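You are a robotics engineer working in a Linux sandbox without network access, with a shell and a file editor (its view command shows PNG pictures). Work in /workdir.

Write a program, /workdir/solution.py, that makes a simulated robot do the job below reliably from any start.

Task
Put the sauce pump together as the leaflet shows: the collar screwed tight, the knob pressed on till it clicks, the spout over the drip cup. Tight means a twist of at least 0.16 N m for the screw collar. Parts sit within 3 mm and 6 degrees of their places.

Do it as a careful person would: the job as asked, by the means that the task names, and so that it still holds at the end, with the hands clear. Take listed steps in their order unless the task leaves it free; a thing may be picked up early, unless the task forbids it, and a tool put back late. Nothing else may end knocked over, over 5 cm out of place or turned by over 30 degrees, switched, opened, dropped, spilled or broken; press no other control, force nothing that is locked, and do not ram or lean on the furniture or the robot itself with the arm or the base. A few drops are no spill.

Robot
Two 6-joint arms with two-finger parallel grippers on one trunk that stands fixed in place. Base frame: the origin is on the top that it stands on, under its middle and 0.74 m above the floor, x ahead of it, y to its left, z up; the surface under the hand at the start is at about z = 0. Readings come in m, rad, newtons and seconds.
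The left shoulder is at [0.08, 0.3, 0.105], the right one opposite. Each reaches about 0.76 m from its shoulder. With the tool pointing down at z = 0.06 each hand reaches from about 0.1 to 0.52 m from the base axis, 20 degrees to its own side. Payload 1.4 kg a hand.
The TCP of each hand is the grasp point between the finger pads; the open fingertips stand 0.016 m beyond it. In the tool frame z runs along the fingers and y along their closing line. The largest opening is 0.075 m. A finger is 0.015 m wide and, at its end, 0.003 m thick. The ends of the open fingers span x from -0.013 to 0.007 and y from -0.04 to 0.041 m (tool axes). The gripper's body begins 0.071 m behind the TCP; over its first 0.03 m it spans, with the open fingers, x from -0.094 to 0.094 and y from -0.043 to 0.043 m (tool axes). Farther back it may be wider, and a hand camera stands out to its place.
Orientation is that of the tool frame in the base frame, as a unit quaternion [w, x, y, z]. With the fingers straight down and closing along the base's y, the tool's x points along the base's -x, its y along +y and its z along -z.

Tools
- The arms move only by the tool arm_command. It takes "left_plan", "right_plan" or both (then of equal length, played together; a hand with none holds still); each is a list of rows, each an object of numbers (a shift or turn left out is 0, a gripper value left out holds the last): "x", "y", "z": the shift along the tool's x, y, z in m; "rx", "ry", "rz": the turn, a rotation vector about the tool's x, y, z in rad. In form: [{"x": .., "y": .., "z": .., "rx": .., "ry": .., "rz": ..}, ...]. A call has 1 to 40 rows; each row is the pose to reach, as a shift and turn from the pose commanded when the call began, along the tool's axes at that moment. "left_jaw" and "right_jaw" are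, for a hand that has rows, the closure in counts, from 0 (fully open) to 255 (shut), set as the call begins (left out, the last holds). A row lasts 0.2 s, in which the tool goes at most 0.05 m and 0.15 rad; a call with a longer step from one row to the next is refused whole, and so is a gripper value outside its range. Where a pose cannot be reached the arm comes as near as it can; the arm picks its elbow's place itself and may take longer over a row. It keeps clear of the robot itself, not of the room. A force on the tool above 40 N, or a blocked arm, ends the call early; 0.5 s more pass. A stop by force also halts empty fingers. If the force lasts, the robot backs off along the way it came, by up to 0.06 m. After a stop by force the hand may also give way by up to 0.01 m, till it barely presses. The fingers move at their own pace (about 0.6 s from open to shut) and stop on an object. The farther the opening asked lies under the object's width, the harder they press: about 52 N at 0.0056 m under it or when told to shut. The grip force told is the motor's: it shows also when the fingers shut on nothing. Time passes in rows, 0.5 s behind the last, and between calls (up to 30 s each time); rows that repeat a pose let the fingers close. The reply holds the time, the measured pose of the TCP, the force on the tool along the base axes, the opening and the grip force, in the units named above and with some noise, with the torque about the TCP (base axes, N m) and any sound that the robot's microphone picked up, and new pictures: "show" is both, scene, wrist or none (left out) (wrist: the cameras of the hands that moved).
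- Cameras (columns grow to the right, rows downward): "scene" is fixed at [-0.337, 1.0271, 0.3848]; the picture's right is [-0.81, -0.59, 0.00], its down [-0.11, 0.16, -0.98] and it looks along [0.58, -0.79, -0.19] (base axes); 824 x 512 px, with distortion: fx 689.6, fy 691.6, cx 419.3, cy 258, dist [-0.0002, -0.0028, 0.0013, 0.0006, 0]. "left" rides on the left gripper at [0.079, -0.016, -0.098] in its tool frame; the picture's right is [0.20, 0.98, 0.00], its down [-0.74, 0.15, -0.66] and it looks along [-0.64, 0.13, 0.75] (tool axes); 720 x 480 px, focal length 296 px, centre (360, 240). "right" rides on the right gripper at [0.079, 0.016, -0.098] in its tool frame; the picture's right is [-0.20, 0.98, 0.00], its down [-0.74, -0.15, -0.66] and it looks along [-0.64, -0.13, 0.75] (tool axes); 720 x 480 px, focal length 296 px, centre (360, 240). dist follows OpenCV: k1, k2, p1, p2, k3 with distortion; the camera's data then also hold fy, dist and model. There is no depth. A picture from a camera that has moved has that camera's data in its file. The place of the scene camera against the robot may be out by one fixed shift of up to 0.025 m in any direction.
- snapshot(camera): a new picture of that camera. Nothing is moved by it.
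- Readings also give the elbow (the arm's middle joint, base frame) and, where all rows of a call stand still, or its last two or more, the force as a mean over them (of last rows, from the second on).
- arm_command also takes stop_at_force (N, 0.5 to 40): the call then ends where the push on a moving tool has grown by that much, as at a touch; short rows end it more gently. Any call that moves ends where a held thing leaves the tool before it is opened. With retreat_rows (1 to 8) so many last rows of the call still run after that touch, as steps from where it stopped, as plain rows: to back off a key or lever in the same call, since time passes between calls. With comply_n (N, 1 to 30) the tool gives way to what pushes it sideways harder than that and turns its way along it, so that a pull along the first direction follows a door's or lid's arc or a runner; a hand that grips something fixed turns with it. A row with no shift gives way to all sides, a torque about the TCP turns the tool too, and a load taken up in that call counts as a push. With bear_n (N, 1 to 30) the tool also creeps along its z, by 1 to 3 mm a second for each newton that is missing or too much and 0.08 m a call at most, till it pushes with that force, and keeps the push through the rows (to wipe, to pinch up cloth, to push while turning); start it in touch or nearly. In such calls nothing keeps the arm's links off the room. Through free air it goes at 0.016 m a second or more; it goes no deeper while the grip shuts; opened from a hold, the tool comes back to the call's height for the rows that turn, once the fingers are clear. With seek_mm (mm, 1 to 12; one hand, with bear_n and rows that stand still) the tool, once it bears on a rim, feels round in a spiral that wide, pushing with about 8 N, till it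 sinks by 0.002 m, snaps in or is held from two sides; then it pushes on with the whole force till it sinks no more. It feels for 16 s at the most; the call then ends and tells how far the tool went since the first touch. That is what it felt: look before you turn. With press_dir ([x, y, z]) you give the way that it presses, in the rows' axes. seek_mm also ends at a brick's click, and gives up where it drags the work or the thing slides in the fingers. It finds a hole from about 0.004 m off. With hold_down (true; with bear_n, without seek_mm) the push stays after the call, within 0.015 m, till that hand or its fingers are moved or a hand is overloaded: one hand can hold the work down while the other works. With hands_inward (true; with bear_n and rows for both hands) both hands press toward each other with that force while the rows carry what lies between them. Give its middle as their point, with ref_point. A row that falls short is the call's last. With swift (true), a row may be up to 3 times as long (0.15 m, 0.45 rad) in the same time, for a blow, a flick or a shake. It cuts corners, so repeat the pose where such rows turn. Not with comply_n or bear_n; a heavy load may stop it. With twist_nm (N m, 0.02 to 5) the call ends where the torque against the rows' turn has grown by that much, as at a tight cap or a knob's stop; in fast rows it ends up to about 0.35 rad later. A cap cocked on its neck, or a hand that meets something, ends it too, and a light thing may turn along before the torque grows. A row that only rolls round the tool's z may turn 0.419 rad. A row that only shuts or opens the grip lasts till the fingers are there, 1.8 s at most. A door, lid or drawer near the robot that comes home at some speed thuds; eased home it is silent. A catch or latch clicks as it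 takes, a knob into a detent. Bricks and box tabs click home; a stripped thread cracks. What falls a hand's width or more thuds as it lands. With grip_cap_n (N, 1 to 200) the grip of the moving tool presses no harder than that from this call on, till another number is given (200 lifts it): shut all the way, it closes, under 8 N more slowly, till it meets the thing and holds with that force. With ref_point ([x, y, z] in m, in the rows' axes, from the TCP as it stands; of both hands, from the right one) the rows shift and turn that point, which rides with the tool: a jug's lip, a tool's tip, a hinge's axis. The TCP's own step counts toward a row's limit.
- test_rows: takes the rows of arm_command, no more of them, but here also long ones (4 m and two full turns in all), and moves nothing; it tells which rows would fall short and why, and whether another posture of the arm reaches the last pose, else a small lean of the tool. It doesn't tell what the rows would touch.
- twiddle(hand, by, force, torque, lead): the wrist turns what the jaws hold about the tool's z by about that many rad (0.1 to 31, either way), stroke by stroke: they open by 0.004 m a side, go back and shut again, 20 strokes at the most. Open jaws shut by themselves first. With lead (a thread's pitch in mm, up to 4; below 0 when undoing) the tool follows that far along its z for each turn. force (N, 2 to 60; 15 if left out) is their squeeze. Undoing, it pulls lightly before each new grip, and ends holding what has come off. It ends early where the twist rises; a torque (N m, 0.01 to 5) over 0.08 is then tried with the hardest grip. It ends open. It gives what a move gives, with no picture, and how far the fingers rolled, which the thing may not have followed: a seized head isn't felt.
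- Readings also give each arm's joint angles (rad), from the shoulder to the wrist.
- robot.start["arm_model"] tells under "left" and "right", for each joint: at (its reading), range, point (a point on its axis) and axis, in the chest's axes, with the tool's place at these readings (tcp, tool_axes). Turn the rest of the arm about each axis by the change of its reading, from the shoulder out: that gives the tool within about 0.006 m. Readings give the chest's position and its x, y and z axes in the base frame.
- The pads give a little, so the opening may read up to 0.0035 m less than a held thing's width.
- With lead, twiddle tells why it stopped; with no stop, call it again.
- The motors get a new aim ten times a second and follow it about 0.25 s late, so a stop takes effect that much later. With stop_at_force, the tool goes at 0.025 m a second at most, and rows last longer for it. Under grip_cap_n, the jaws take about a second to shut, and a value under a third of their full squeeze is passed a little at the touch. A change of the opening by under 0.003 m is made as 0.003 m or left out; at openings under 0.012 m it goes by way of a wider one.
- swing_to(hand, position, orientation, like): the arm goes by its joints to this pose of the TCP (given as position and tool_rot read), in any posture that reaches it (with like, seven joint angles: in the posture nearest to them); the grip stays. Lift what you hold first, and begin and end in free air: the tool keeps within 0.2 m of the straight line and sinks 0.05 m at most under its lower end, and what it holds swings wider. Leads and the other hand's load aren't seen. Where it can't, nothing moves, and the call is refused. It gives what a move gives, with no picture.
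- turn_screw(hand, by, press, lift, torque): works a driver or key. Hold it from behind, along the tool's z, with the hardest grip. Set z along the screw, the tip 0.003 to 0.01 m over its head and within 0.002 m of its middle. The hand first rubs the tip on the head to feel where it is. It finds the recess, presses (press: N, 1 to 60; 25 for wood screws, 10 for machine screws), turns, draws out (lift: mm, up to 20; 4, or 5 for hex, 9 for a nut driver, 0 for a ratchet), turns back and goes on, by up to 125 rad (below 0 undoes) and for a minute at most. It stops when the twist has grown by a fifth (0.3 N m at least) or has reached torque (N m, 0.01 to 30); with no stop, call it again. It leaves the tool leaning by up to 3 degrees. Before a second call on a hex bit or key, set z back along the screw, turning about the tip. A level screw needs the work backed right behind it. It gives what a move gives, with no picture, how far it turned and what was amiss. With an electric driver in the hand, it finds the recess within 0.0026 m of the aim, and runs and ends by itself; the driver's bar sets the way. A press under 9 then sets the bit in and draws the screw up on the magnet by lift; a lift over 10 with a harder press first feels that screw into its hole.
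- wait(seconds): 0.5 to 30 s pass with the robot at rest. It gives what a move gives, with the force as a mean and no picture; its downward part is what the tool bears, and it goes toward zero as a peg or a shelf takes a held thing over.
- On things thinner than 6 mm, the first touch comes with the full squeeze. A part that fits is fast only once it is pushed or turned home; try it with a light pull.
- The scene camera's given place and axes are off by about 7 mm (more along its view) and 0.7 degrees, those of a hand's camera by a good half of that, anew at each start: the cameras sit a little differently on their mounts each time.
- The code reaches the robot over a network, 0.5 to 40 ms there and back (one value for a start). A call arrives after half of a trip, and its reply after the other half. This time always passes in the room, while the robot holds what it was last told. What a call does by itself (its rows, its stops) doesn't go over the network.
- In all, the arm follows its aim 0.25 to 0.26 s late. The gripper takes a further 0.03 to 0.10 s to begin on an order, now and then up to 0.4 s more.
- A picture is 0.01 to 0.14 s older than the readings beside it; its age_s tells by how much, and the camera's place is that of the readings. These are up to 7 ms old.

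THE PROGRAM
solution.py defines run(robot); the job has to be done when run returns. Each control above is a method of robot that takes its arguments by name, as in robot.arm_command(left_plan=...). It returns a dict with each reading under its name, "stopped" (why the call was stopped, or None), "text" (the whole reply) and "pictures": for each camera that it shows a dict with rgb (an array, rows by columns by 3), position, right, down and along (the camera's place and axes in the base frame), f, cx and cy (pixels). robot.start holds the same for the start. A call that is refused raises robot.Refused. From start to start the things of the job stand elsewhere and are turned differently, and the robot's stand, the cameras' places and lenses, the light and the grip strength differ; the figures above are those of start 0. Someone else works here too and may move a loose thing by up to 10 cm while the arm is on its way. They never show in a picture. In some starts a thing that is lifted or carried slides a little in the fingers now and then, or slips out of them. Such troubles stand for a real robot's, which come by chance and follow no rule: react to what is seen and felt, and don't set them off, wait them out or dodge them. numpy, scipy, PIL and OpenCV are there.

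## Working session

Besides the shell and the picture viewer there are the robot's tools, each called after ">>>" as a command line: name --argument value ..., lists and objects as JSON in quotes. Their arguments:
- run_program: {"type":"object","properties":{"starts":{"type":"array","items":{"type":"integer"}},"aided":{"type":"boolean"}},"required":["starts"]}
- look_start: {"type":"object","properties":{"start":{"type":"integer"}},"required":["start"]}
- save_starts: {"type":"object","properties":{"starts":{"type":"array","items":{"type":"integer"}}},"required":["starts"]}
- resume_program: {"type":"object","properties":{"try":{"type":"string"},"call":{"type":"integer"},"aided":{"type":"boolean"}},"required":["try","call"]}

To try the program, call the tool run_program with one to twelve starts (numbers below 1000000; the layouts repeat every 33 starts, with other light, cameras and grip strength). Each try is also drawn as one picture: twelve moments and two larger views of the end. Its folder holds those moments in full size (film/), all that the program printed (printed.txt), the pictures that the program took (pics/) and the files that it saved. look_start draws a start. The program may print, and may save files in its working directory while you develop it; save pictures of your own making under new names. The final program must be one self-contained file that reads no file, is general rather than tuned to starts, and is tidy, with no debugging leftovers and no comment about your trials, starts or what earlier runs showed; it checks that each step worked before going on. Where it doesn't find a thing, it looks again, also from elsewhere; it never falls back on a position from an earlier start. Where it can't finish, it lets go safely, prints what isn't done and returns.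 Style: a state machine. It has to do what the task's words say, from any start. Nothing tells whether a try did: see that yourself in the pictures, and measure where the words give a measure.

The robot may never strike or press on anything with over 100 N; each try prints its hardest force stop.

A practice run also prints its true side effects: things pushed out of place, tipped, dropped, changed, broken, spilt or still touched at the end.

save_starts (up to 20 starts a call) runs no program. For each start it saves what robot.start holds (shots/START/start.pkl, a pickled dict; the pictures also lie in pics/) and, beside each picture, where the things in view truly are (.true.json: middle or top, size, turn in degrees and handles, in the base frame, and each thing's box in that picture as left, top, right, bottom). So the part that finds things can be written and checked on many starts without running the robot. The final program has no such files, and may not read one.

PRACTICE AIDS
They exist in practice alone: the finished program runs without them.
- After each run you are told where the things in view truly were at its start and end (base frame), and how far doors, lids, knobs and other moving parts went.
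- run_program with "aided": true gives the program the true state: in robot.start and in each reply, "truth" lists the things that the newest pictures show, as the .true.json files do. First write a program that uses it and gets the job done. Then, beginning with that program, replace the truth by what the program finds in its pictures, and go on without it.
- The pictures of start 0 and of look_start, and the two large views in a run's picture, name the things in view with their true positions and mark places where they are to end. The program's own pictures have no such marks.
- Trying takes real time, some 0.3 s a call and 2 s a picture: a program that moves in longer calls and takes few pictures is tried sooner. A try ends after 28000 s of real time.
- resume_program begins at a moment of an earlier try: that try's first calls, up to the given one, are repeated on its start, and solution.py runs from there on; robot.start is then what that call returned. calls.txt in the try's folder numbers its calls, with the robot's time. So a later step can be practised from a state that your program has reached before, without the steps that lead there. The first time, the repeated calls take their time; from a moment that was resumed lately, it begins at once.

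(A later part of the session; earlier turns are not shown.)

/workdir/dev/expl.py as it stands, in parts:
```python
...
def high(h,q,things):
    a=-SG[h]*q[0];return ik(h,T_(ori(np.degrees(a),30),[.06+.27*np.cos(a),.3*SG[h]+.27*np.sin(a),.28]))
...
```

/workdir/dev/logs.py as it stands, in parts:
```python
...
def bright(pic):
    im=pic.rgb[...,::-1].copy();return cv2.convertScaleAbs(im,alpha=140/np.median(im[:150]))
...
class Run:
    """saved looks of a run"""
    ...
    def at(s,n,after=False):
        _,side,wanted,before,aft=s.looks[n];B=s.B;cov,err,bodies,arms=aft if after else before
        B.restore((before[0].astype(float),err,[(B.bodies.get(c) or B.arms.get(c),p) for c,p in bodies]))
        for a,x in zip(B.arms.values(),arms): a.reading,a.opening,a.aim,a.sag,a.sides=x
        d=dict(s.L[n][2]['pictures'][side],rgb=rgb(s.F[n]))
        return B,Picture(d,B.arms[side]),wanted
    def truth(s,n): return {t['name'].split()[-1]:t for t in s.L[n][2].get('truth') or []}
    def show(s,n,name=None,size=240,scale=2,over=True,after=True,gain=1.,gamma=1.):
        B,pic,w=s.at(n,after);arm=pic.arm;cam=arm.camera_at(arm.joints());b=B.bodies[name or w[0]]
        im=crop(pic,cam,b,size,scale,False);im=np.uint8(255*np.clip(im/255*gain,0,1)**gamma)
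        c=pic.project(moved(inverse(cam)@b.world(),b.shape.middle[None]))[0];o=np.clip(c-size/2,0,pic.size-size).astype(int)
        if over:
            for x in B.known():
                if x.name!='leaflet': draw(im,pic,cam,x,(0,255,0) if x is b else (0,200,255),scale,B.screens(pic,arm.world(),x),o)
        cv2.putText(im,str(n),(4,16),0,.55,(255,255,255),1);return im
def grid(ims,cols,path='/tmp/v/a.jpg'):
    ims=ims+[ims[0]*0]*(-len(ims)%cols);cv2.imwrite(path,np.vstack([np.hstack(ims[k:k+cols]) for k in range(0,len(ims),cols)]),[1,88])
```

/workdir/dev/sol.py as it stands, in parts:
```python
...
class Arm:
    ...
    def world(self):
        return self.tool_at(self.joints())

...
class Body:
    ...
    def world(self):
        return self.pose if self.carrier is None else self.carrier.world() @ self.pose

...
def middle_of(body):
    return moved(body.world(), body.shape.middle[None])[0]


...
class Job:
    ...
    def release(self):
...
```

```bash
cd /workdir/runs; grep -v "^   -[0-9]* z " 019_start14/printed.txt | cut -c1-150 | sed -n 126,200p; grep "^   -[0-9]* z " 019_start14/printed.txt | awk 'NR%8==0' | cut -c1-100; ls 019_start14/film
```

```text
   seated [0. 0. 0. 0. 0. 0.] 0.0 0
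330 #243 choose
  spring left cost 0.8 tilt 15 relay False
330 #243 approach
   align [0.69 0.8  0.39] 0.1 {'base': 0.29, 'jar': 0.49, 'spring': 0.3, 'ring': 0.71}
338 #248 grasp
   at grip [-1.18 -0.59 -0.04] [ 0.35 -0.43  0.02]
   opening 23.0 22.6 11.4
344 #251 lift
   held [ 0.96 -1.92  0.52 -1.36 -0.69 -0.31] 0.35024797002589475
346 #253 carry
349 #256 insert
   align [ 0.17  0.57 -0.48] 0.3 {'spring': 0.28, 'base': 0.79, 'lid': 0.73, 'barrel': 0.35, 'plunger': 0.29}
   align [-0.85 -0.51  0.16] 0.6 {'spring': 0.3, 'base': 0.72, 'lid': 0.69, 'barrel': 0.34, 'plunger': 0.52}
   align [0.66 0.49 0.42] 0.5 {'spring': 0.28, 'base': 0.65, 'lid': 0.71, 'barrel': 0.34, 'plunger': 0.46}
   align [-0.02 -0.08  0.27] 0.2 {'spring': 0.29, 'base': 0.62, 'lid': 0.72, 'barrel': 0.36, 'plunger': 0.5}
   to 85.5: [ 0.14 -0.39 85.59] [-0.05 -0.17 -0.02] 0.1 N
   to 81.5: [ 0.07 -0.15 81.93] [-0.05 -0.29 -0.03] -0.1 N
   seen [ 0.21 -0.15 81.92] [-0.   -0.34 -0.35] {'spring': 0.23, 'base': 0.74, 'lid': 0.69, 'barrel': 0.29, 'plunger': 0.33}
   to 55.0: [ 1.06 -0.46 55.66] [ 0.11 -0.46 -0.11] -0.5 N
   to 53.2: [ 1.16 -0.29 53.15] [-0.03 -0.55  0.11] -0.6 N
   to 50.6: [ 1.25  0.17 49.6 ] [-0.1  -0.21  0.09] -0.6 N
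   down [ 1.45 -0.15 49.35] [-0.06 -0.31  0.11]
372 #272 release
378 #275 check
   seated [0. 0. 0. 0. 0. 0.] 0.2698905447270604 0
378 #276 choose
  plunger left cost 1.4 tilt 22 relay False
378 #276 approach
   align [ 1.45 -0.47  1.29] 0.4 {'base': 0.32, 'jar': 0.65, 'lid': 0.78, 'barrel': 0.2, 'plunger': 0.7}
   align [-0.34 -0.7   0.68] 0.3 {'base': 0.28, 'jar': 0.66, 'lid': 0.78, 'barrel': 0.23, 'plunger': 0.67}
388 #284 grasp
   at grip [-0.21 -1.09 -1.39] [-0.22  0.08  0.22]
   opening 9.2 10.0 36.6
392 #287 lift
   held [-0.12  0.21  1.28  0.06  0.37 -0.37] 0.5745489752271231
394 #289 carry
398 #292 insert
   align [0.82 0.33 0.26] 0.3 {'plunger': 0.58, 'base': 0.5, 'jar': 0.6, 'lid': 0.57, 'barrel': 0.44, 'cup': 0.05, 'spring': 0.24}
   align [0.11 1.05 0.05] 0.5 {'plunger': 0.58, 'base': 0.51, 'jar': 0.53, 'lid': 0.54, 'barrel': 0.44, 'cup': 0.08, 'spring': 0.37}
   align [-0.   -0.45 -0.47] 0.5 {'plunger': 0.55, 'base': 0.5, 'jar': 0.43, 'lid': 0.56, 'barrel': 0.47, 'cup': 0.1, 'spring': 0.5}
   to 25.5: [ 0.55 -1.41 25.73] [0.18 0.16 0.29] 0.3 N
   to 21.5: [ 0.41 -2.41 21.12] [0.36 0.19 0.27] 0.4 N
   seen [ 0.19 -1.44 21.13] [0.4  0.28 0.5 ] {'plunger': 0.52, 'base': 0.45, 'jar': 0.41, 'lid': 0.55, 'barrel': 0.56, 'cup': 0.15}
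   to 5.0: [0.85 0.47 4.79] [ 0.38 -0.33  0.18] -0.2 N
   to 2.3: [0.29 0.08 0.08] [ 0.29 -0.15 -0.06] -0.0 N
   to -2.4: [ 1.24 -0.05 -3.59] [ 0.26 -0.41 -0.05] -0.1 N
   to -6.1: [ 0.89 -0.06 -7.28] [ 0.07 -0.28 -0.02] 1.7 N
   to -9.8: [ 0.69 -3.74 -7.92] [-1.13 -0.43 -0.24] 4.6 N
   down [ 0.41 -2.11 -7.86] [-1.63 -0.28  0.31]
422 #308 release
433 #311 check
   seated [0. 0. 0. 0. 0. 0.] 0.1903455102713827 51.3
433 #312 choose
  collar left cost 1.1 tilt 23 relay False
433 #312 approach
   align [ 0.19 -0.73  0.38] 0.3 {'base': 0.24, 'cup': 0.08, 'collar': 0.58}
442 #317 grasp
   at grip [-0.46 -1.4  -1.19] [-0.11 -0.41  0.27]
   opening 41.0 42.0 46.0
447 #320 lift
   held [ 0.52 -0.71  1.73 -0.69 -0.52 -0.83] 0.46690244453313395
448 #322 carry
453 #325 insert
   align [ 1.12 -0.51 -0.23] 0.7 {'collar': 0.45, 'base': 0.33, 'jar': 0.42, 'lid': 0.42, 'barrel': -0.01, 'plunger': 0.02}
   align [-0.19  0.24 -0.42] 0.3 {'collar': 0.45, 'base': 0.29, 'jar': 0.62, 'lid': 0.27, 'barrel': -0.01, 'plunger': 0.06}
   to 68.5: [ 0.42 -0.13 69.4 ] [-0.1  -0.39  0.03] 0.2 N
   to 64.5: [ 1.19 -0.24 65.47] [-0.1  -0.27  0.16] -1.0 N
   seen [ 2.51 -0.68 65.71] [-0.21 -0.45  0.28] {'collar': 0.45, 'base': 0.11, 'jar': 0.63, 'lid': 0.42, 'barrel': -0.0, 'plunger': 0.04}
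   to 5.0: [0.67 0.45 5.81] [-0.1  -0.07  0.22] -0.4 N
   to 3.3: [0.84 0.59 3.82] [-0.1  -0.07  0.22] -0.7 N
   to 1.3: [0.29 0.32 1.52] [-0.1  -0.06  0.22] -0.3 N
   to -1.0: [0.95 0.57 0.31] [-0.07  0.04  0.21] -0.7 N
   to -2.2: [ 0.27  0.62 -0.83] [0.12 0.23 0.11] -1.3 N
   to -3.3: [ 0.48  0.74 -1.9 ] [0.07 0.13 0.22] -1.8 N
   -24 z -7.5 twist 0.06 [0.0, -0.08, 0.05] [0.69 0.13 7.52] [-0.04 -3.74 13.74  0.6  -6.55 -3.63]
   -48 z -7.0 twist -0.07 [0.04, -0.09, 0.06] [-1.11  0.5   2.4 ] [  6.66  -6.32  17.4  -13.18  -3.3
   -72 z -7.0 twist -0.10 [0.03, -0.07, 0.09] [-1.28  1.62  3.55] [  4.15  -5.4   15.5  -23.73 -12.7
   -96 z -5.5 twist 0.03 [0.11, 0.05, 0.04] [-0.29 -1.    5.29] [ -1.43  14.5   -9.77   0.21 -12.77 
   -120 z -6.0 twist -0.01 [0.18, -0.14, 0.09] [-1.35 -0.5   7.98] [ 5.17 12.69 -5.44 -9.74 -9.84  6
   -144 z -6.8 twist 0.10 [0.32, -0.01, 0.13] [-2.42 -0.82 15.72] [ -0.15  11.82  -0.66 -18.14 -23.1
   -168 z -6.2 twist 0.12 [0.2, -0.21, 0.11] [-2.36  0.72  9.85] [  2.58   7.49   4.87 -13.19 -43.66
   -192 z -5.9 twist 0.13 [0.21, -0.23, 0.13] [-3.19  3.09  9.09] [  8.27   6.48   4.5   -0.84 -59.7
   -216 z -5.0 twist 0.11 [0.11, -0.26, 0.12] [0.67 3.95 9.23] [  5.92   9.6    0.22   4.4  -70.88  
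   -240 z -4.5 twist 0.09 [-0.02, -0.23, 0.13] [1.44 3.7  9.62] [  6.01   7.37   3.16  -3.95 -67.68 
   -264 z -3.9 twist 0.03 [0.07, -0.16, 0.11] [-0.52  3.96  6.49] [  2.38   9.8    0.39  -3.48 -58.9
   -288 z -4.7 twist 0.02 [0.12, -0.03, 0.06] [-2.46  1.87  0.35] [  3.16   4.86   2.25 -16.02 -17.1
   -312 z -5.6 twist 0.04 [0.14, -0.01, 0.1] [-1.24  1.01  4.86] [  1.49   7.53   1.56 -27.   -27.3 
   -336 z -6.1 twist 0.13 [0.23, -0.13, 0.09] [-0.89  0.37  8.94] [  1.53  11.19  -0.3  -31.09 -42.1
   -360 z -6.8 twist 0.07 [0.24, -0.3, 0.17] [-4.04  3.03 13.09] [  5.59   6.36   6.45 -27.64 -60.82
   -384 z -5.3 twist 0.12 [0.17, -0.15, 0.2] [0.45 3.55 8.75] [  5.11   6.16   6.33  -8.41 -76.87  1
   -408 z -4.5 twist 0.04 [0.13, -0.09, 0.13] [-1.31  3.88  6.11] [  5.91   1.03  11.09 -16.76 -51.2
   -432 z -4.7 twist -0.03 [0.0, -0.17, 0.1] [-2.68  4.28  5.54] [  2.78   1.04   9.9  -16.86 -33.5 
   -456 z -9.9 twist -0.14 [-0.01, -0.02, 0.03] [-0.69  0.38 -1.57] [ 2.75  3.36 -5.21 10.31 -4.5   
   -480 z -26.0 twist -0.04 [0.03, -0.04, 0.06] [-0.37  0.16 -0.81] [-0.09 -2.32  1.59  3.87  1.95  
   -504 z -46.9 twist 0.04 [0.02, 0.05, 0.05] [ 2.16 -1.45  1.04] [ 1.38  2.15 -4.34  5.29 -4.81 -4.
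   -528 z -69.5 twist -0.07 [0.01, 0.06, 0.04] [-2.05  0.05 -0.35] [ 4.32  2.4  -6.74  4.57  3.48  5
00_0s.png
01_40s.png
02_126s.png
03_184s.png
04_259s.png
05_405s.png
06_567s.png
07_883s.png
08_1044s.png
09_1227s.png
10_1512s.png
11_1746s.png
```

```bash
cd /workdir/dev; cat > /tmp/a.py <<'E'
from logs import *
R=Run('019_start14')
ns=[n for n in sorted(R.looks) if 296<=n<=330]
print(ns)
for n in range(304,312):
    name,k,r=R.L[n]
    print(n,name,len(k.get('left_plan',[])),r.get('stopped'),r.get('left_position'),r.get('left_opening'),r.get('left_wrist_force'))
for n in ns:
    T=R.truth(n);print(n,{k:(np.round(np.array(T[k]['centre'])*1e3).tolist(),T[k]['tilt']) for k in ('barrel','plunger','lid','jar','spring','ball') if k in T})
grid([cv2.resize(bright(R.at(n)[1]),(480,320)) for n in ns[:9]],3)
E
PYTHONPATH=. python /tmp/a.py
```

```text
Traceback (most recent call last):
  File "/tmp/a.py", line 1, in <module>
    from logs import *
  File "/workdir/dev/logs.py", line 2, in <module>
    from sol import *
  File "/workdir/dev/sol.py", line 5, in <module>
    import cv2
ModuleNotFoundError: No module named 'cv2'
```

```bash
cd /workdir/dev; echo "PP=$PYTHONPATH"; cp /tmp/a.py x.py; python x.py
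```

```text
[297, 299, 302, 308, 312, 315, 317, 319, 322, 325, 328, 330]
304 arm_command 9 None [0.3479, 0.1862, 0.154] 0.0092 [2.6, 0.5, 0.4]
305 arm_command 9 None [0.3486, 0.1862, 0.1503] 0.0092 [1.4, 0.6, 0.7]
306 arm_command 8 None [0.3483, 0.1864, 0.1466] 0.0092 [1.5, 0.7, 2.9]
307 arm_command 8 None [0.348, 0.1837, 0.1459] 0.0092 [-3.2, 1.7, 2.3]
308 snapshot 0 None None None None
309 arm_command 6 None [0.3483, 0.1833, 0.1458] 0.0092 [-1.0, 0.8, 3.5]
310 arm_command 3 None [0.3483, 0.1825, 0.1482] 0.0197 [-0.7, 1.1, 3.3]
311 arm_command 9 None [0.342, 0.2007, 0.1886] 0.0197 [0.2, -1.5, -5.8]
297 {'barrel': ([346.0, 187.0, 85.0], 0), 'plunger': ([346.0, 187.0, 184.0], 1), 'lid': ([324.0, 187.0, 112.0], 0), 'jar': ([323.0, 187.0, 63.0], 0), 'spring': ([347.0, 187.0, 69.0], 0), 'ball': ([346.0, 187.0, 44.0], 99)}
299 {'barrel': ([346.0, 187.0, 85.0], 0), 'plunger': ([346.0, 186.0, 183.0], 1), 'lid': ([324.0, 187.0, 112.0], 0), 'jar': ([323.0, 187.0, 63.0], 0), 'spring': ([347.0, 187.0, 69.0], 0), 'ball': ([346.0, 187.0, 44.0], 99)}
302 {'barrel': ([346.0, 186.0, 85.0], 0), 'plunger': ([346.0, 184.0, 175.0], 1), 'lid': ([324.0, 186.0, 112.0], 0), 'jar': ([323.0, 186.0, 63.0], 0)}
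308 {'barrel': ([347.0, 184.0, 85.0], 1), 'plunger': ([346.0, 184.0, 147.0], 1), 'lid': ([324.0, 184.0, 112.0], 1), 'jar': ([323.0, 185.0, 63.0], 1)}
312 {'barrel': ([341.0, 197.0, 125.0], 2), 'plunger': ([340.0, 198.0, 182.0], 2), 'lid': ([321.0, 195.0, 114.0], 5), 'jar': ([322.0, 190.0, 65.0], 5)}
315 {'barrel': ([287.0, 72.0, 20.0], 84), 'plunger': ([181.0, 27.0, 9.0], 96), 'lid': ([346.0, 187.0, 117.0], 5), 'jar': ([323.0, 187.0, 63.0], 0)}
317 {'barrel': ([287.0, 72.0, 20.0], 84), 'plunger': ([181.0, 27.0, 9.0], 96), 'lid': ([346.0, 187.0, 117.0], 5), 'jar': ([323.0, 187.0, 63.0], 0)}
319 {'barrel': ([287.0, 72.0, 20.0], 84), 'plunger': ([181.0, 27.0, 9.0], 96), 'lid': ([346.0, 187.0, 117.0], 5), 'jar': ([323.0, 187.0, 63.0], 0)}
322 {'barrel': ([287.0, 72.0, 20.0], 84), 'plunger': ([181.0, 27.0, 9.0], 96), 'lid': ([346.0, 187.0, 117.0], 5), 'jar': ([323.0, 187.0, 63.0], 0)}
325 {'barrel': ([287.0, 72.0, 20.0], 84), 'plunger': ([181.0, 27.0, 9.0], 96), 'lid': ([346.0, 187.0, 117.0], 5), 'jar': ([323.0, 187.0, 63.0], 0)}
328 {'barrel': ([287.0, 72.0, 20.0], 84), 'plunger': ([181.0, 27.0, 9.0], 96), 'lid': ([346.0, 187.0, 117.0], 5), 'jar': ([323.0, 187.0, 63.0], 0)}
330 {'barrel': ([287.0, 72.0, 20.0], 84), 'plunger': ([181.0, 27.0, 9.0], 96), 'lid': ([346.0, 187.0, 117.0], 5), 'jar': ([323.0, 187.0, 63.0], 0)}
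```

```bash
cd /workdir/dev; cat > x.py <<'E'
from logs import *
R=Run('019_start3')
ns=[n for n in sorted(R.looks) if 215<=n]
for n in ns:
    T=R.truth(n);print(n,{k:(np.round(np.array(T[k]['centre'])*1e3,1).tolist(),np.round(np.array(T[k]['foot_top_z'])*1e3,1).tolist(),T[k]['tilt']) for k in ('plunger','spring','ball','collar','ring') if k in T and T[k]['centre'][0]>.37 and .1<T[k]['centre'][1]<.13})
print(R.truth(ns[-1]))
print(R.L[-1][2]['text'])
E
python x.py | cut -c1-260
```

```text
215 {'ball': ([389.0, 120.0, 174.0], [165.0, 182.0], 2)}
218 {'ball': ([389.0, 118.0, 149.0], [140.0, 157.0], 2)}
220 {'ball': ([389.0, 117.0, 149.0], [141.0, 158.0], 3)}
222 {'ball': ([389.0, 117.0, 148.0], [140.0, 157.0], 3)}
224 {'ball': ([390.0, 116.0, 149.0], [140.0, 157.0], 3)}
226 {'ball': ([389.0, 117.0, 149.0], [140.0, 157.0], 3)}
229 {'ball': ([389.0, 117.0, 144.0], [135.0, 152.0], 3)}
231 {'ball': ([390.0, 117.0, 146.0], [137.0, 154.0], 3)}
235 {'ball': ([385.0, 118.0, 44.0], [31.0, 57.0], 111)}
240 {'ball': ([385.0, 118.0, 44.0], [31.0, 57.0], 111)}
242 {'ball': ([385.0, 118.0, 44.0], [31.0, 57.0], 111)}
244 {'ball': ([385.0, 118.0, 44.0], [31.0, 57.0], 111)}
247 {'ball': ([385.0, 118.0, 44.0], [31.0, 57.0], 111)}
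250 {'ball': ([385.0, 118.0, 44.0], [31.0, 57.0], 111)}
253 {'spring': ([381.0, 120.0, 173.0], [140.0, 205.0], 7), 'ball': ([385.0, 118.0, 44.0], [31.0, 57.0], 111)}
256 {'spring': ([387.0, 116.0, 173.0], [142.0, 205.0], 2), 'ball': ([385.0, 118.0, 44.0], [31.0, 57.0], 111)}
259 {'spring': ([382.0, 120.0, 171.0], [139.0, 203.0], 5), 'ball': ([385.0, 118.0, 44.0], [31.0, 57.0], 111)}
261 {'spring': ([384.0, 119.0, 173.0], [140.0, 205.0], 5), 'ball': ([385.0, 118.0, 44.0], [31.0, 57.0], 111)}
264 {'spring': ([384.0, 118.0, 166.0], [134.0, 198.0], 6), 'ball': ([385.0, 118.0, 44.0], [31.0, 57.0], 111)}
267 {'spring': ([384.0, 118.0, 141.0], [110.0, 173.0], 3), 'ball': ([385.0, 118.0, 44.0], [31.0, 57.0], 111)}
271 {'spring': ([386.0, 118.0, 69.0], [38.0, 100.0], 0), 'ball': ([385.0, 118.0, 44.0], [31.0, 57.0], 111)}
274 {'spring': ([386.0, 118.0, 69.0], [38.0, 100.0], 0), 'ball': ([385.0, 118.0, 44.0], [31.0, 57.0], 111)}
277 {'spring': ([386.0, 118.0, 69.0], [38.0, 100.0], 0), 'ball': ([385.0, 118.0, 44.0], [31.0, 57.0], 111)}
279 {'spring': ([386.0, 118.0, 69.0], [38.0, 100.0], 0), 'ball': ([385.0, 118.0, 44.0], [31.0, 57.0], 111)}
282 {'spring': ([386.0, 118.0, 69.0], [38.0, 100.0], 0), 'ball': ([385.0, 118.0, 44.0], [31.0, 57.0], 111)}
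285 {'plunger': ([383.0, 119.0, 215.0], [173.0, 258.0], 0), 'spring': ([386.0, 118.0, 69.0], [38.0, 100.0], 0), 'ball': ([385.0, 118.0, 44.0], [31.0, 57.0], 111)}
288 {'plunger': ([385.0, 118.0, 185.0], [143.0, 228.0], 0), 'spring': ([386.0, 118.0, 69.0], [38.0, 100.0], 0), 'ball': ([385.0, 118.0, 44.0], [31.0, 57.0], 111)}
290 {'plunger': ([384.0, 118.0, 186.0], [143.0, 229.0], 1), 'spring': ([386.0, 118.0, 69.0], [38.0, 100.0], 0), 'ball': ([385.0, 118.0, 44.0], [31.0, 57.0], 111)}
293 {'plunger': ([385.0, 118.0, 178.0], [135.0, 220.0], 1), 'spring': ([386.0, 118.0, 69.0], [38.0, 100.0], 0), 'ball': ([385.0, 118.0, 44.0], [31.0, 57.0], 111)}
301 {'plunger': ([385.0, 118.0, 146.0], [104.0, 189.0], 1), 'spring': ([385.0, 118.0, 69.0], [38.0, 100.0], 0), 'ball': ([385.0, 118.0, 44.0], [31.0, 57.0], 111)}
305 {'plunger': ([388.0, 118.0, 143.0], [100.0, 185.0], 0), 'spring': ([389.0, 117.0, 69.0], [38.0, 100.0], 0), 'ball': ([388.0, 117.0, 44.0], [31.0, 57.0], 113)}
308 {'plunger': ([388.0, 118.0, 143.0], [100.0, 185.0], 0), 'spring': ([389.0, 117.0, 69.0], [38.0, 100.0], 0), 'ball': ([388.0, 117.0, 44.0], [31.0, 57.0], 113)}
310 {'plunger': ([388.0, 118.0, 143.0], [100.0, 185.0], 0), 'spring': ([389.0, 117.0, 69.0], [38.0, 100.0], 0), 'ball': ([388.0, 117.0, 44.0], [31.0, 57.0], 113)}
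312 {'plunger': ([388.0, 118.0, 143.0], [100.0, 185.0], 0), 'spring': ([389.0, 117.0, 69.0], [38.0, 100.0], 0), 'ball': ([388.0, 117.0, 44.0], [31.0, 57.0], 113)}
315 {'plunger': ([388.0, 118.0, 143.0], [100.0, 185.0], 0), 'spring': ([389.0, 117.0, 69.0], [38.0, 100.0], 0), 'ball': ([388.0, 117.0, 44.0], [31.0, 57.0], 113)}
318 {'plunger': ([388.0, 118.0, 143.0], [100.0, 185.0], 0), 'spring': ([389.0, 117.0, 69.0], [38.0, 100.0], 0), 'ball': ([388.0, 117.0, 44.0], [31.0, 57.0], 113)}
321 {'plunger': ([388.0, 118.0, 143.0], [100.0, 185.0], 0), 'spring': ([389.0, 117.0, 69.0], [38.0, 100.0], 0), 'ball': ([388.0, 117.0, 44.0], [31.0, 57.0], 113), 'collar': ([387.0, 116.0, 222.0], [212.0, 231.0], 1)}
323 {'plunger': ([388.0, 118.0, 143.0], [100.0, 185.0], 0), 'spring': ([389.0, 117.0, 69.0], [38.0, 100.0], 0), 'ball': ([388.0, 117.0, 44.0], [31.0, 57.0], 113), 'collar': ([388.0, 119.0, 222.0], [213.0, 231.0], 1)}
325 {'plunger': ([388.0, 118.0, 143.0], [100.0, 185.0], 0), 'spring': ([389.0, 117.0, 69.0], [38.0, 100.0], 0), 'ball': ([388.0, 117.0, 44.0], [31.0, 57.0], 113), 'collar': ([389.0, 117.0, 221.0], [212.0, 231.0], 1)}
327 {'plunger': ([388.0, 118.0, 143.0], [100.0, 185.0], 0), 'spring': ([389.0, 117.0, 69.0], [38.0, 100.0], 0), 'ball': ([388.0, 117.0, 44.0], [31.0, 57.0], 113), 'collar': ([388.0, 118.0, 221.0], [212.0, 231.0], 1)}
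330 {'plunger': ([388.0, 118.0, 143.0], [100.0, 185.0], 0), 'spring': ([389.0, 117.0, 69.0], [38.0, 100.0], 0), 'ball': ([388.0, 117.0, 44.0], [31.0, 57.0], 113), 'collar': ([388.0, 118.0, 213.0], [203.0, 222.0], 1)}
333 {'plunger': ([388.0, 118.0, 143.0], [100.0, 185.0], 0), 'spring': ([388.0, 118.0, 69.0], [38.0, 100.0], 0), 'ball': ([388.0, 118.0, 44.0], [30.0, 58.0], 122), 'collar': ([388.0, 118.0, 145.0], [135.0, 154.0], 0)}
362 {'plunger': ([387.0, 117.0, 142.0], [100.0, 185.0], 0), 'spring': ([387.0, 117.0, 69.0], [38.0, 100.0], 0), 'ball': ([387.0, 117.0, 44.0], [30.0, 58.0], 122), 'collar': ([387.0, 117.0, 144.0], [135.0, 153.0], 0)}
419 {'plunger': ([386.0, 117.0, 142.0], [100.0, 185.0], 0), 'spring': ([386.0, 117.0, 69.0], [38.0, 100.0], 0), 'ball': ([386.0, 117.0, 44.0], [30.0, 58.0], 122), 'collar': ([386.0, 117.0, 143.0], [134.0, 152.0], 0)}
476 {'plunger': ([386.0, 118.0, 142.0], [100.0, 185.0], 0), 'spring': ([385.0, 118.0, 69.0], [38.0, 100.0], 0), 'ball': ([385.0, 118.0, 44.0], [30.0, 58.0], 121), 'collar': ([385.0, 118.0, 141.0], [132.0, 150.0], 0)}
533 {'plunger': ([385.0, 119.0, 143.0], [100.0, 185.0], 0), 'spring': ([385.0, 119.0, 69.0], [38.0, 100.0], 0), 'ball': ([385.0, 119.0, 44.0], [30.0, 58.0], 121), 'collar': ([385.0, 119.0, 140.0], [131.0, 149.0], 0)}
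592 {'plunger': ([385.0, 119.0, 143.0], [100.0, 185.0], 0), 'spring': ([385.0, 119.0, 69.0], [38.0, 100.0], 0), 'ball': ([385.0, 119.0, 44.0], [30.0, 58.0], 122), 'collar': ([384.0, 119.0, 139.0], [130.0, 148.0], 0)}
651 {'plunger': ([385.0, 119.0, 143.0], [100.0, 185.0], 0), 'spring': ([385.0, 119.0, 69.0], [38.0, 100.0], 0), 'ball': ([385.0, 119.0, 44.0], [30.0, 58.0], 122), 'collar': ([384.0, 119.0, 137.0], [128.0, 147.0], 0)}
710 {'plunger': ([384.0, 120.0, 143.0], [100.0, 186.0], 1), 'spring': ([385.0, 119.0, 69.0], [38.0, 101.0], 1), 'ball': ([386.0, 119.0, 44.0], [31.0, 58.0], 122), 'collar': ([384.0, 120.0, 137.0], [127.0, 146.0], 1)}
741 {'plunger': ([385.0, 118.0, 143.0], [100.0, 185.0], 0), 'spring': ([385.0, 118.0, 69.0], [38.0, 100.0], 0), 'ball': ([385.0, 118.0, 44.0], [30.0, 58.0], 121), 'collar': ([385.0, 118.0, 136.0], [126.0, 145.0], 0)}
745 {'plunger': ([386.0, 118.0, 143.0], [100.0, 185.0], 0), 'spring': ([385.0, 118.0, 69.0], [38.0, 100.0], 0), 'ball': ([385.0, 117.0, 44.0], [30.0, 58.0], 121), 'collar': ([385.0, 117.0, 136.0], [127.0, 145.0], 0)}
748 {'plunger': ([386.0, 118.0, 143.0], [100.0, 185.0], 0), 'spring': ([385.0, 118.0, 69.0], [38.0, 100.0], 0), 'ball': ([385.0, 117.0, 44.0], [30.0, 58.0], 121), 'collar': ([385.0, 117.0, 136.0], [127.0, 145.0], 0)}
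751 {'plunger': ([386.0, 118.0, 143.0], [100.0, 185.0], 0), 'spring': ([385.0, 118.0, 69.0], [38.0, 100.0], 0), 'ball': ([385.0, 117.0, 44.0], [30.0, 58.0], 121), 'collar': ([385.0, 117.0, 136.0], [127.0, 145.0], 0)}
753 {'plunger': ([386.0, 118.0, 143.0], [100.0, 185.0], 0), 'spring': ([385.0, 118.0, 69.0], [38.0, 100.0], 0), 'ball': ([385.0, 117.0, 44.0], [30.0, 58.0], 121), 'collar': ([385.0, 117.0, 136.0], [127.0, 145.0], 0)}
755 {'plunger': ([386.0, 118.0, 143.0], [100.0, 185.0], 0), 'spring': ([385.0, 118.0, 69.0], [38.0, 100.0], 0), 'ball': ([385.0, 117.0, 44.0], [30.0, 58.0], 121), 'collar': ([385.0, 117.0, 136.0], [127.0, 145.0], 0)}
757 {'plunger': ([386.0, 118.0, 143.0], [100.0, 185.0], 0), 'spring': ([385.0, 118.0, 69.0], [38.0, 100.0], 0), 'ball': ([385.0, 117.0, 44.0], [30.0, 58.0], 121), 'collar': ([385.0, 117.0, 136.0], [127.0, 145.0], 0)}
760 {'plunger': ([386.0, 118.0, 143.0], [100.0, 185.0], 0), 'spring': ([385.0, 118.0, 69.0], [38.0, 100.0], 0), 'ball': ([385.0, 117.0, 44.0], [30.0, 58.0], 121), 'collar': ([385.0, 117.0, 136.0], [127.0, 145.0], 0)}
763 {'plunger': ([386.0, 118.0, 143.0], [100.0, 185.0], 0), 'spring': ([385.0, 118.0, 69.0], [38.0, 100.0], 0), 'ball': ([385.0, 117.0, 44.0], [30.0, 58.0], 121), 'collar': ([385.0, 117.0, 136.0], [127.0, 145.0], 0)}
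766 {'plunger': ([386.0, 118.0, 143.0], [100.0, 185.0], 0), 'spring': ([385.0, 118.0, 69.0], [38.0, 100.0], 0), 'ball': ([385.0, 117.0, 44.0], [30.0, 58.0], 121), 'collar': ([385.0, 117.0, 136.0], [127.0, 145.0], 0), 'ring': ([389.0, 116.0, 217.0], [210.0, 224
768 {'plunger': ([386.0, 118.0, 143.0], [100.0, 185.0], 0), 'spring': ([385.0, 118.0, 69.0], [38.0, 100.0], 0), 'ball': ([385.0, 117.0, 44.0], [30.0, 58.0], 121), 'collar': ([385.0, 117.0, 136.0], [127.0, 145.0], 0), 'ring': ([388.0, 117.0, 217.0], [209.0, 224
771 {'plunger': ([386.0, 118.0, 143.0], [100.0, 185.0], 0), 'spring': ([385.0, 118.0, 69.0], [38.0, 100.0], 0), 'ball': ([385.0, 117.0, 44.0], [30.0, 58.0], 121), 'collar': ([385.0, 117.0, 136.0], [127.0, 145.0], 0), 'ring': ([388.0, 117.0, 209.0], [201.0, 216
775 {'plunger': ([385.0, 118.0, 143.0], [100.0, 185.0], 0), 'spring': ([385.0, 118.0, 69.0], [38.0, 100.0], 0), 'ball': ([385.0, 117.0, 44.0], [30.0, 58.0], 121), 'collar': ([385.0, 117.0, 136.0], [127.0, 145.0], 0), 'ring': ([385.0, 119.0, 165.0], [157.0, 173
779 {'plunger': ([386.0, 118.0, 143.0], [100.0, 185.0], 0), 'spring': ([385.0, 118.0, 69.0], [38.0, 100.0], 0), 'ball': ([385.0, 117.0, 44.0], [30.0, 58.0], 121), 'collar': ([385.0, 117.0, 136.0], [127.0, 145.0], 0), 'ring': ([386.0, 117.0, 152.0], [145.0, 159
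782 {'plunger': ([386.0, 118.0, 143.0], [100.0, 185.0], 0), 'spring': ([385.0, 118.0, 69.0], [38.0, 100.0], 0), 'ball': ([385.0, 117.0, 44.0], [30.0, 58.0], 121), 'collar': ([385.0, 117.0, 136.0], [127.0, 145.0], 0), 'ring': ([386.0, 117.0, 152.0], [145.0, 159
784 {'plunger': ([386.0, 118.0, 143.0], [100.0, 185.0], 0), 'spring': ([385.0, 118.0, 69.0], [38.0, 100.0], 0), 'ball': ([385.0, 117.0, 44.0], [30.0, 58.0], 121), 'collar': ([385.0, 117.0, 136.0], [127.0, 145.0], 0), 'ring': ([386.0, 117.0, 152.0], [145.0, 159
786 {'plunger': ([386.0, 118.0, 143.0], [100.0, 185.0], 0), 'spring': ([385.0, 118.0, 69.0], [38.0, 100.0], 0), 'ball': ([385.0, 117.0, 44.0], [30.0, 58.0], 121), 'collar': ([385.0, 117.0, 136.0], [127.0, 145.0], 0), 'ring': ([386.0, 117.0, 152.0], [145.0, 159
788 {'plunger': ([386.0, 118.0, 143.0], [100.0, 185.0], 0), 'spring': ([385.0, 118.0, 69.0], [38.0, 100.0], 0), 'ball': ([385.0, 117.0, 44.0], [30.0, 58.0], 121), 'collar': ([385.0, 117.0, 136.0], [127.0, 145.0], 0), 'ring': ([386.0, 117.0, 152.0], [145.0, 159
791 {'plunger': ([386.0, 118.0, 143.0], [100.0, 185.0], 0), 'spring': ([385.0, 118.0, 69.0], [38.0, 100.0], 0), 'ball': ([385.0, 117.0, 44.0], [30.0, 58.0], 121), 'collar': ([385.0, 117.0, 136.0], [127.0, 145.0], 0), 'ring': ([386.0, 117.0, 152.0], [145.0, 159
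796 {'plunger': ([386.0, 118.0, 143.0], [100.0, 185.0], 0), 'spring': ([385.0, 118.0, 69.0], [38.0, 100.0], 0), 'ball': ([385.0, 117.0, 44.0], [30.0, 58.0], 121), 'collar': ([385.0, 117.0, 136.0], [127.0, 145.0], 0), 'ring': ([386.0, 117.0, 152.0], [145.0, 159
799 {'plunger': ([386.0, 118.0, 143.0], [100.0, 185.0], 0), 'spring': ([385.0, 118.0, 69.0], [38.0, 100.0], 0), 'ball': ([385.0, 117.0, 44.0], [30.0, 58.0], 121), 'collar': ([385.0, 117.0, 136.0], [127.0, 145.0], 0), 'ring': ([386.0, 117.0, 152.0], [145.0, 159
{'base': {'name': 'pump base', 'centre': [0.335, 0.111, 0.019], 'size': [0.11, 0.21, 0.037], 'yaw': -83.0, 'tilt': 0, 'foot_top_z': [0.0, 0.037]}, 'jar': {'name': 'sauce jar', 'centre': [0.364, 0.115, 0.063], 'size': [0.058, 0.12, 0.1], 'yaw': -84.0, 'tilt': 0
taken
```

```bash
cd /workdir/dev
cat > x.py <<'E'
from logs import *
R=Run('019_start10')
ns=[n for n in sorted(R.looks) if 247<=n]
for n in ns:
    T=R.truth(n);B,p,w=R.at(n,True);print(n,T.get('ball',{}).get('centre'),middle_of(B.bodies['ball'])*1e3, p.arm.world()[:3,3]*1e3)
for n in range(253,len(R.L)):
    name,k,r=R.L[n]
    print(n,name,len(k.get('left_plan',[])),r.get('stopped'),r.get('left_position'),r.get('left_opening'),r.get('left_wrist_force'))
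grid([R.show(n,'ball',size=200,scale=2) for n in ns],3)
E
python x.py
```

```text
247 [0.464, 0.165, 0.008] [465.9  166.19   8.15] [277.01  53.21 184.39]
250 [0.464, 0.165, 0.008] [465.91 166.38   8.13] [452.02 163.34  90.63]
253 [0.464, 0.165, 0.008] [465.63 166.28   8.12] [451.83 161.47  63.08]
255 [0.464, 0.165, 0.008] [474.84 168.9    8.15] [461.07 165.45  17.3 ]
257 [0.464, 0.165, 0.008] [477.13 172.47   8.21] [472.34 169.01  20.41]
259 [0.464, 0.165, 0.008] [473.8  169.28   8.32] [477.16 170.57  20.54]
253 snapshot 0 None None None None
254 arm_command 9 None [0.4628, 0.162, 0.0176] 0.0375 [-4.3, 0.1, 1.7]
255 snapshot 0 None None None None
256 arm_command 6 None [0.4736, 0.1654, 0.0209] 0.0375 [-4.4, 1.0, -0.6]
257 snapshot 0 None None None None
258 arm_command 5 None [0.4781, 0.1674, 0.0209] 0.0372 [-0.8, -0.6, 4.8]
259 snapshot 0 None None None None
260 arm_command 6 None [0.4737, 0.1663, 0.0185] 0.0375 [0.8, 0.5, 1.1]
261 arm_command 3 stopped in row 1 (left hand): the held thing left the tool; the commanded pose is now the measured one [0.4687, 0.1666, 0.019] 0.0014 [-1.4, 0.8, -0.6]
```

View /tmp/v/a.jpg

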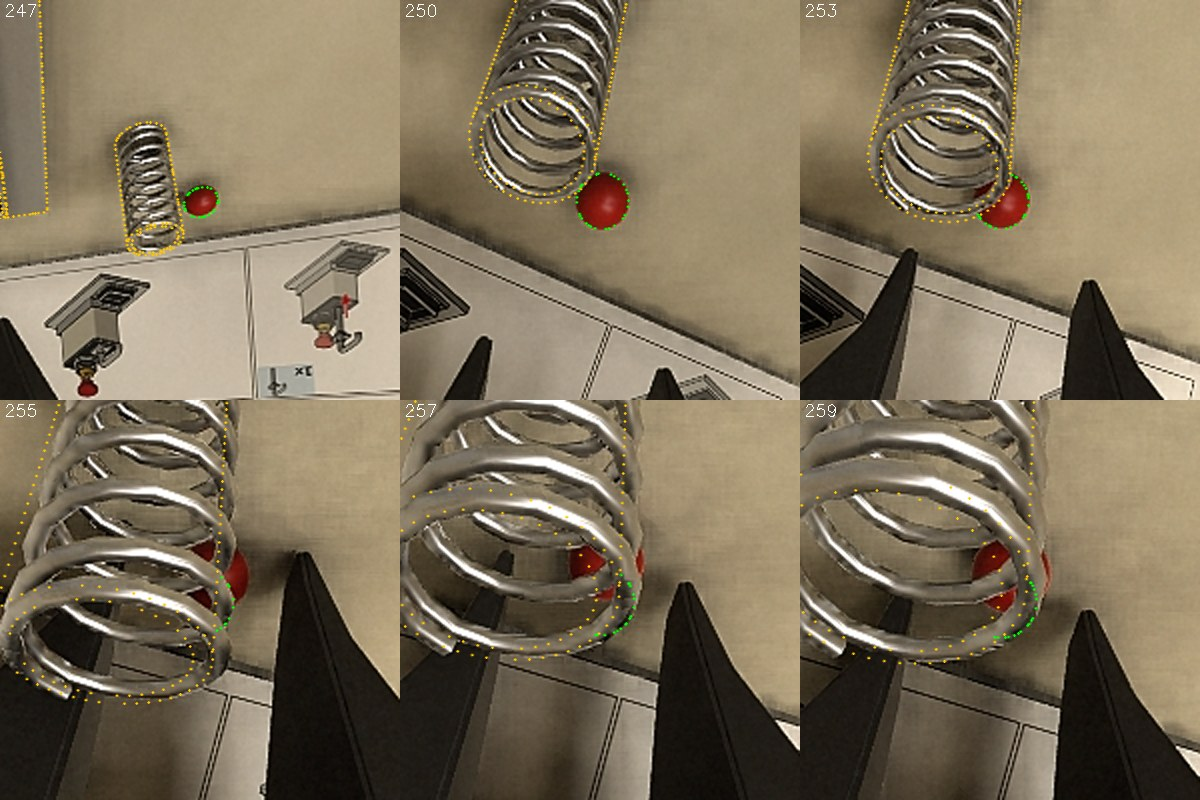

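```bash
cd /workdir/dev; cat > x.py <<'E'
from logs import *
R=Run('019_start3')
ims=[]
for n,name,g,ga in ((92,'cup',1.5,.5),(105,'cup',1.5,.5),(109,'cup',1.5,.5)):
    ims+=[R.show(n,name,size=260,scale=2,over=o,gain=g,gamma=ga) for o in (False,True)]
grid(ims[0::2]+ims[1::2],3)
E
python x.py
```

```text
(no output)
```

View /tmp/v/a.jpg

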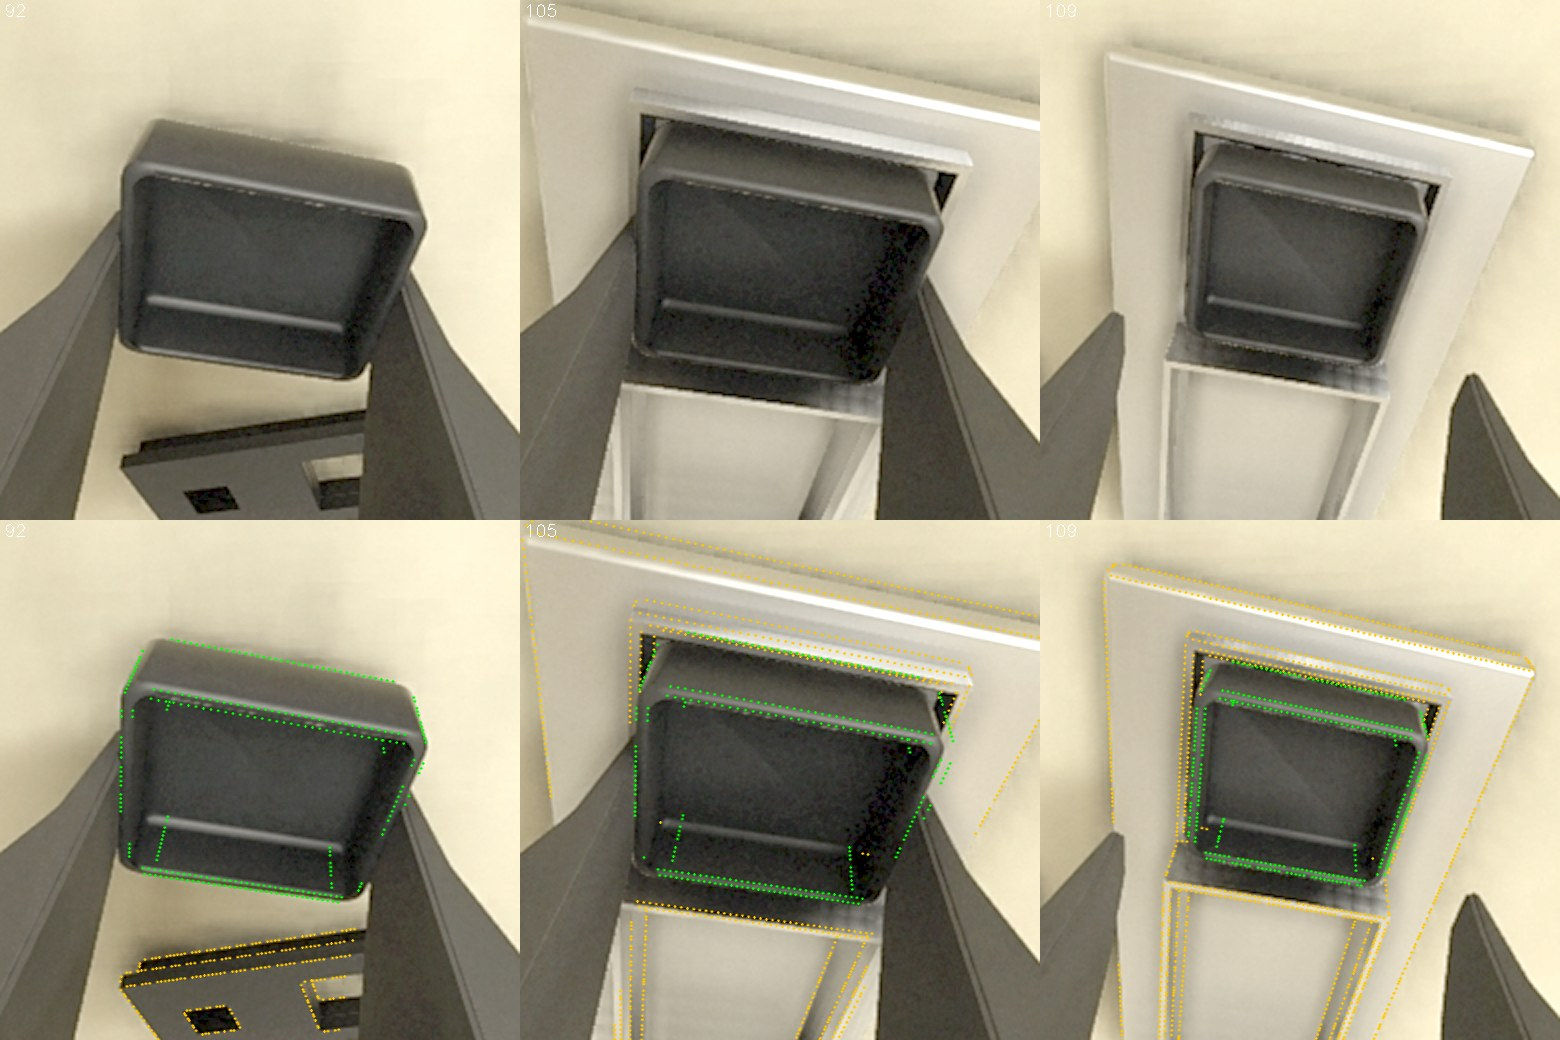

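```bash
cd /workdir/dev; cat > x.py <<'E'
from logs import *
R=Run('019_start3')
print({k:v['size'] for k,v in {**R.truth(799),**R.truth(229),**R.truth(242),**R.truth(210)}.items()})
ims=[]
for n,name,g,ga,sz in ((312,'collar',1.4,.55,170),(760,'ring',1,.9,130),(791,'knob',1.2,.8,170),(282,'plunger',1,1,260)):
    ims+=[cv2.resize(R.show(n,name,size=sz,scale=3,over=o,gain=g,gamma=ga),(480,480),interpolation=cv2.INTER_AREA) for o in (False,True)]
grid(ims[0::2]+ims[1::2],4)
E
python x.py
```

```text
{'base': [0.11, 0.21, 0.037], 'jar': [0.058, 0.12, 0.1], 'cup': [0.058, 0.05, 0.02], 'lid': [0.058, 0.12, 0.014], 'barrel': [0.048, 0.048, 0.104], 'ball': [0.016, 0.016, 0.016], 'spring': [0.024, 0.024, 0.062], 'plunger': [0.024, 0.024, 0.085], 'ring': [0.026, 0.026, 0.014], 'spout': [0.026, 0.087, 0.14], 'collar': [0.042, 0.042, 0.018], 'knob': [0.04, 0.04, 0.028], 'leaflet': [0.42, 0.193, 0.265], 'holder': [0.2, 0.07, 0.058]}
```

View /tmp/v/a.jpg

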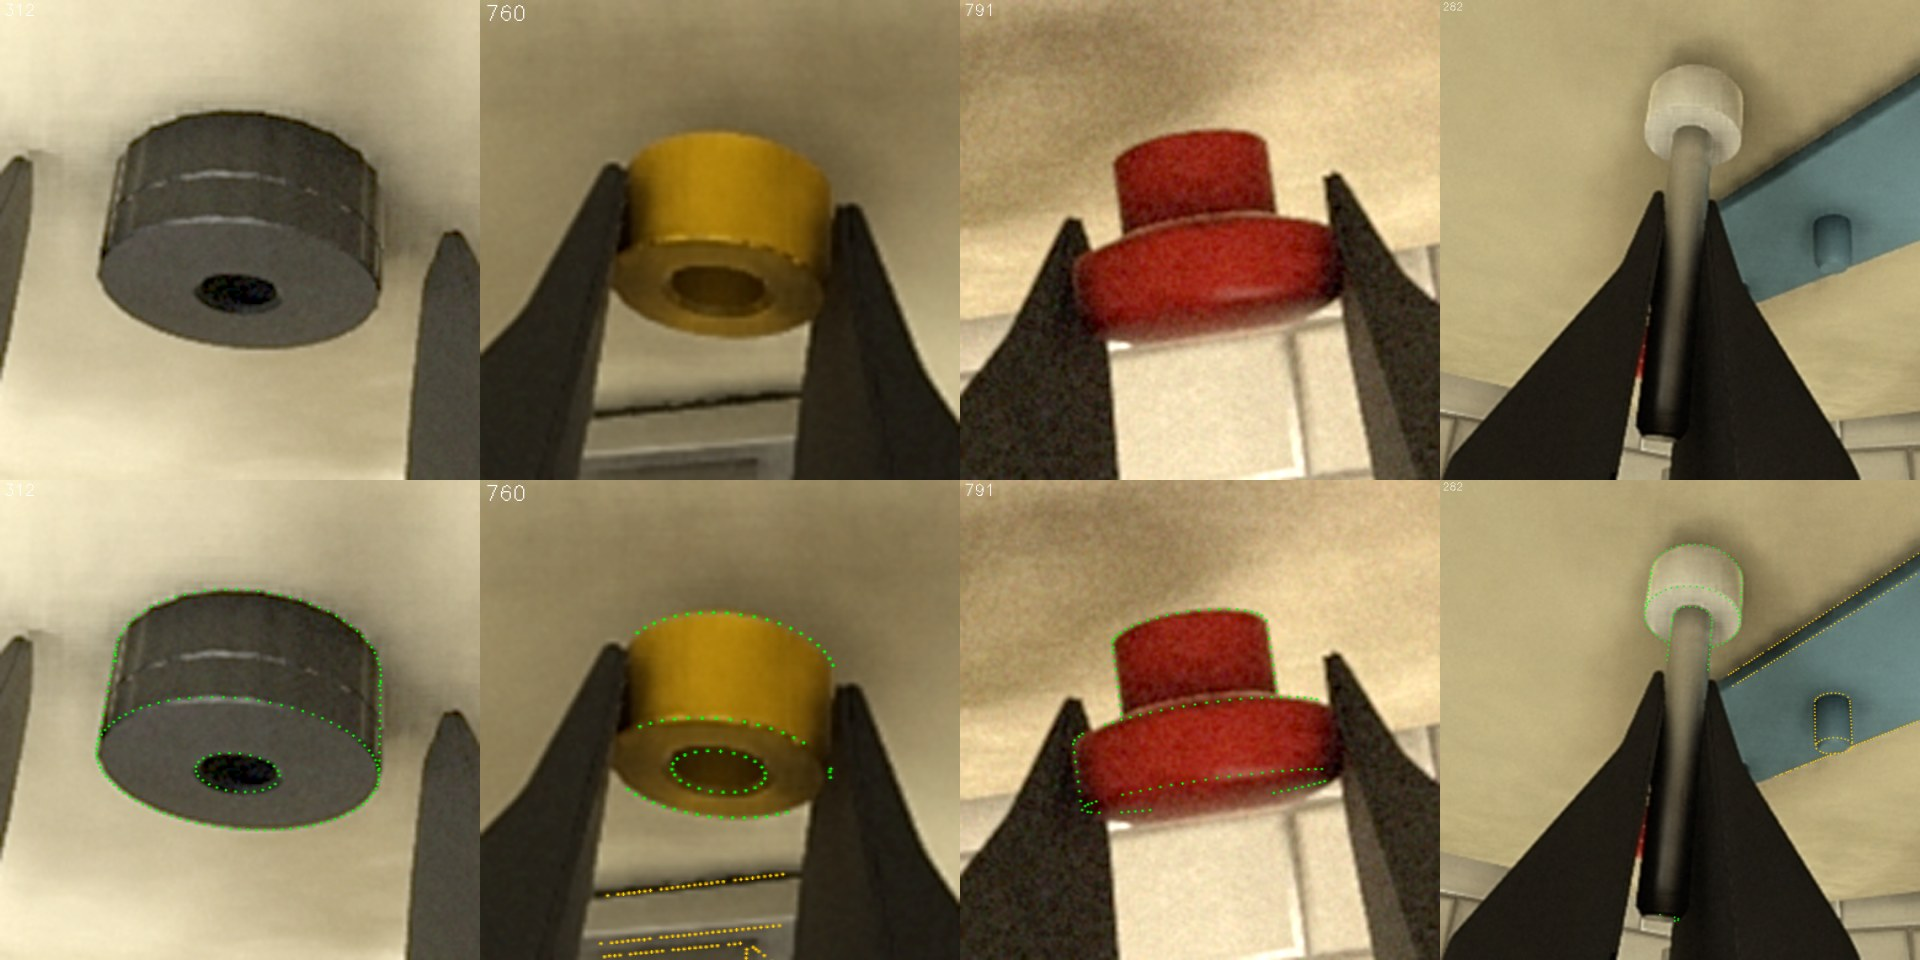

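```bash
cd /workdir/dev; cat > x.py <<'E'
from logs import *
R=Run('019_start3')
ims=[]
for n,name,g,ga,sz in ((114,'jar',1,1,330),(201,'barrel',1,.9,200),(244,'spring',1,1,240),(784,'spout',1,1,300)):
    ims+=[cv2.resize(R.show(n,name,size=sz,scale=3,over=o,gain=g,gamma=ga),(480,480),interpolation=cv2.INTER_AREA) for o in (False,True)]
grid(ims[0::2]+ims[1::2],4)
E
python x.py
```

```text
(no output)
```

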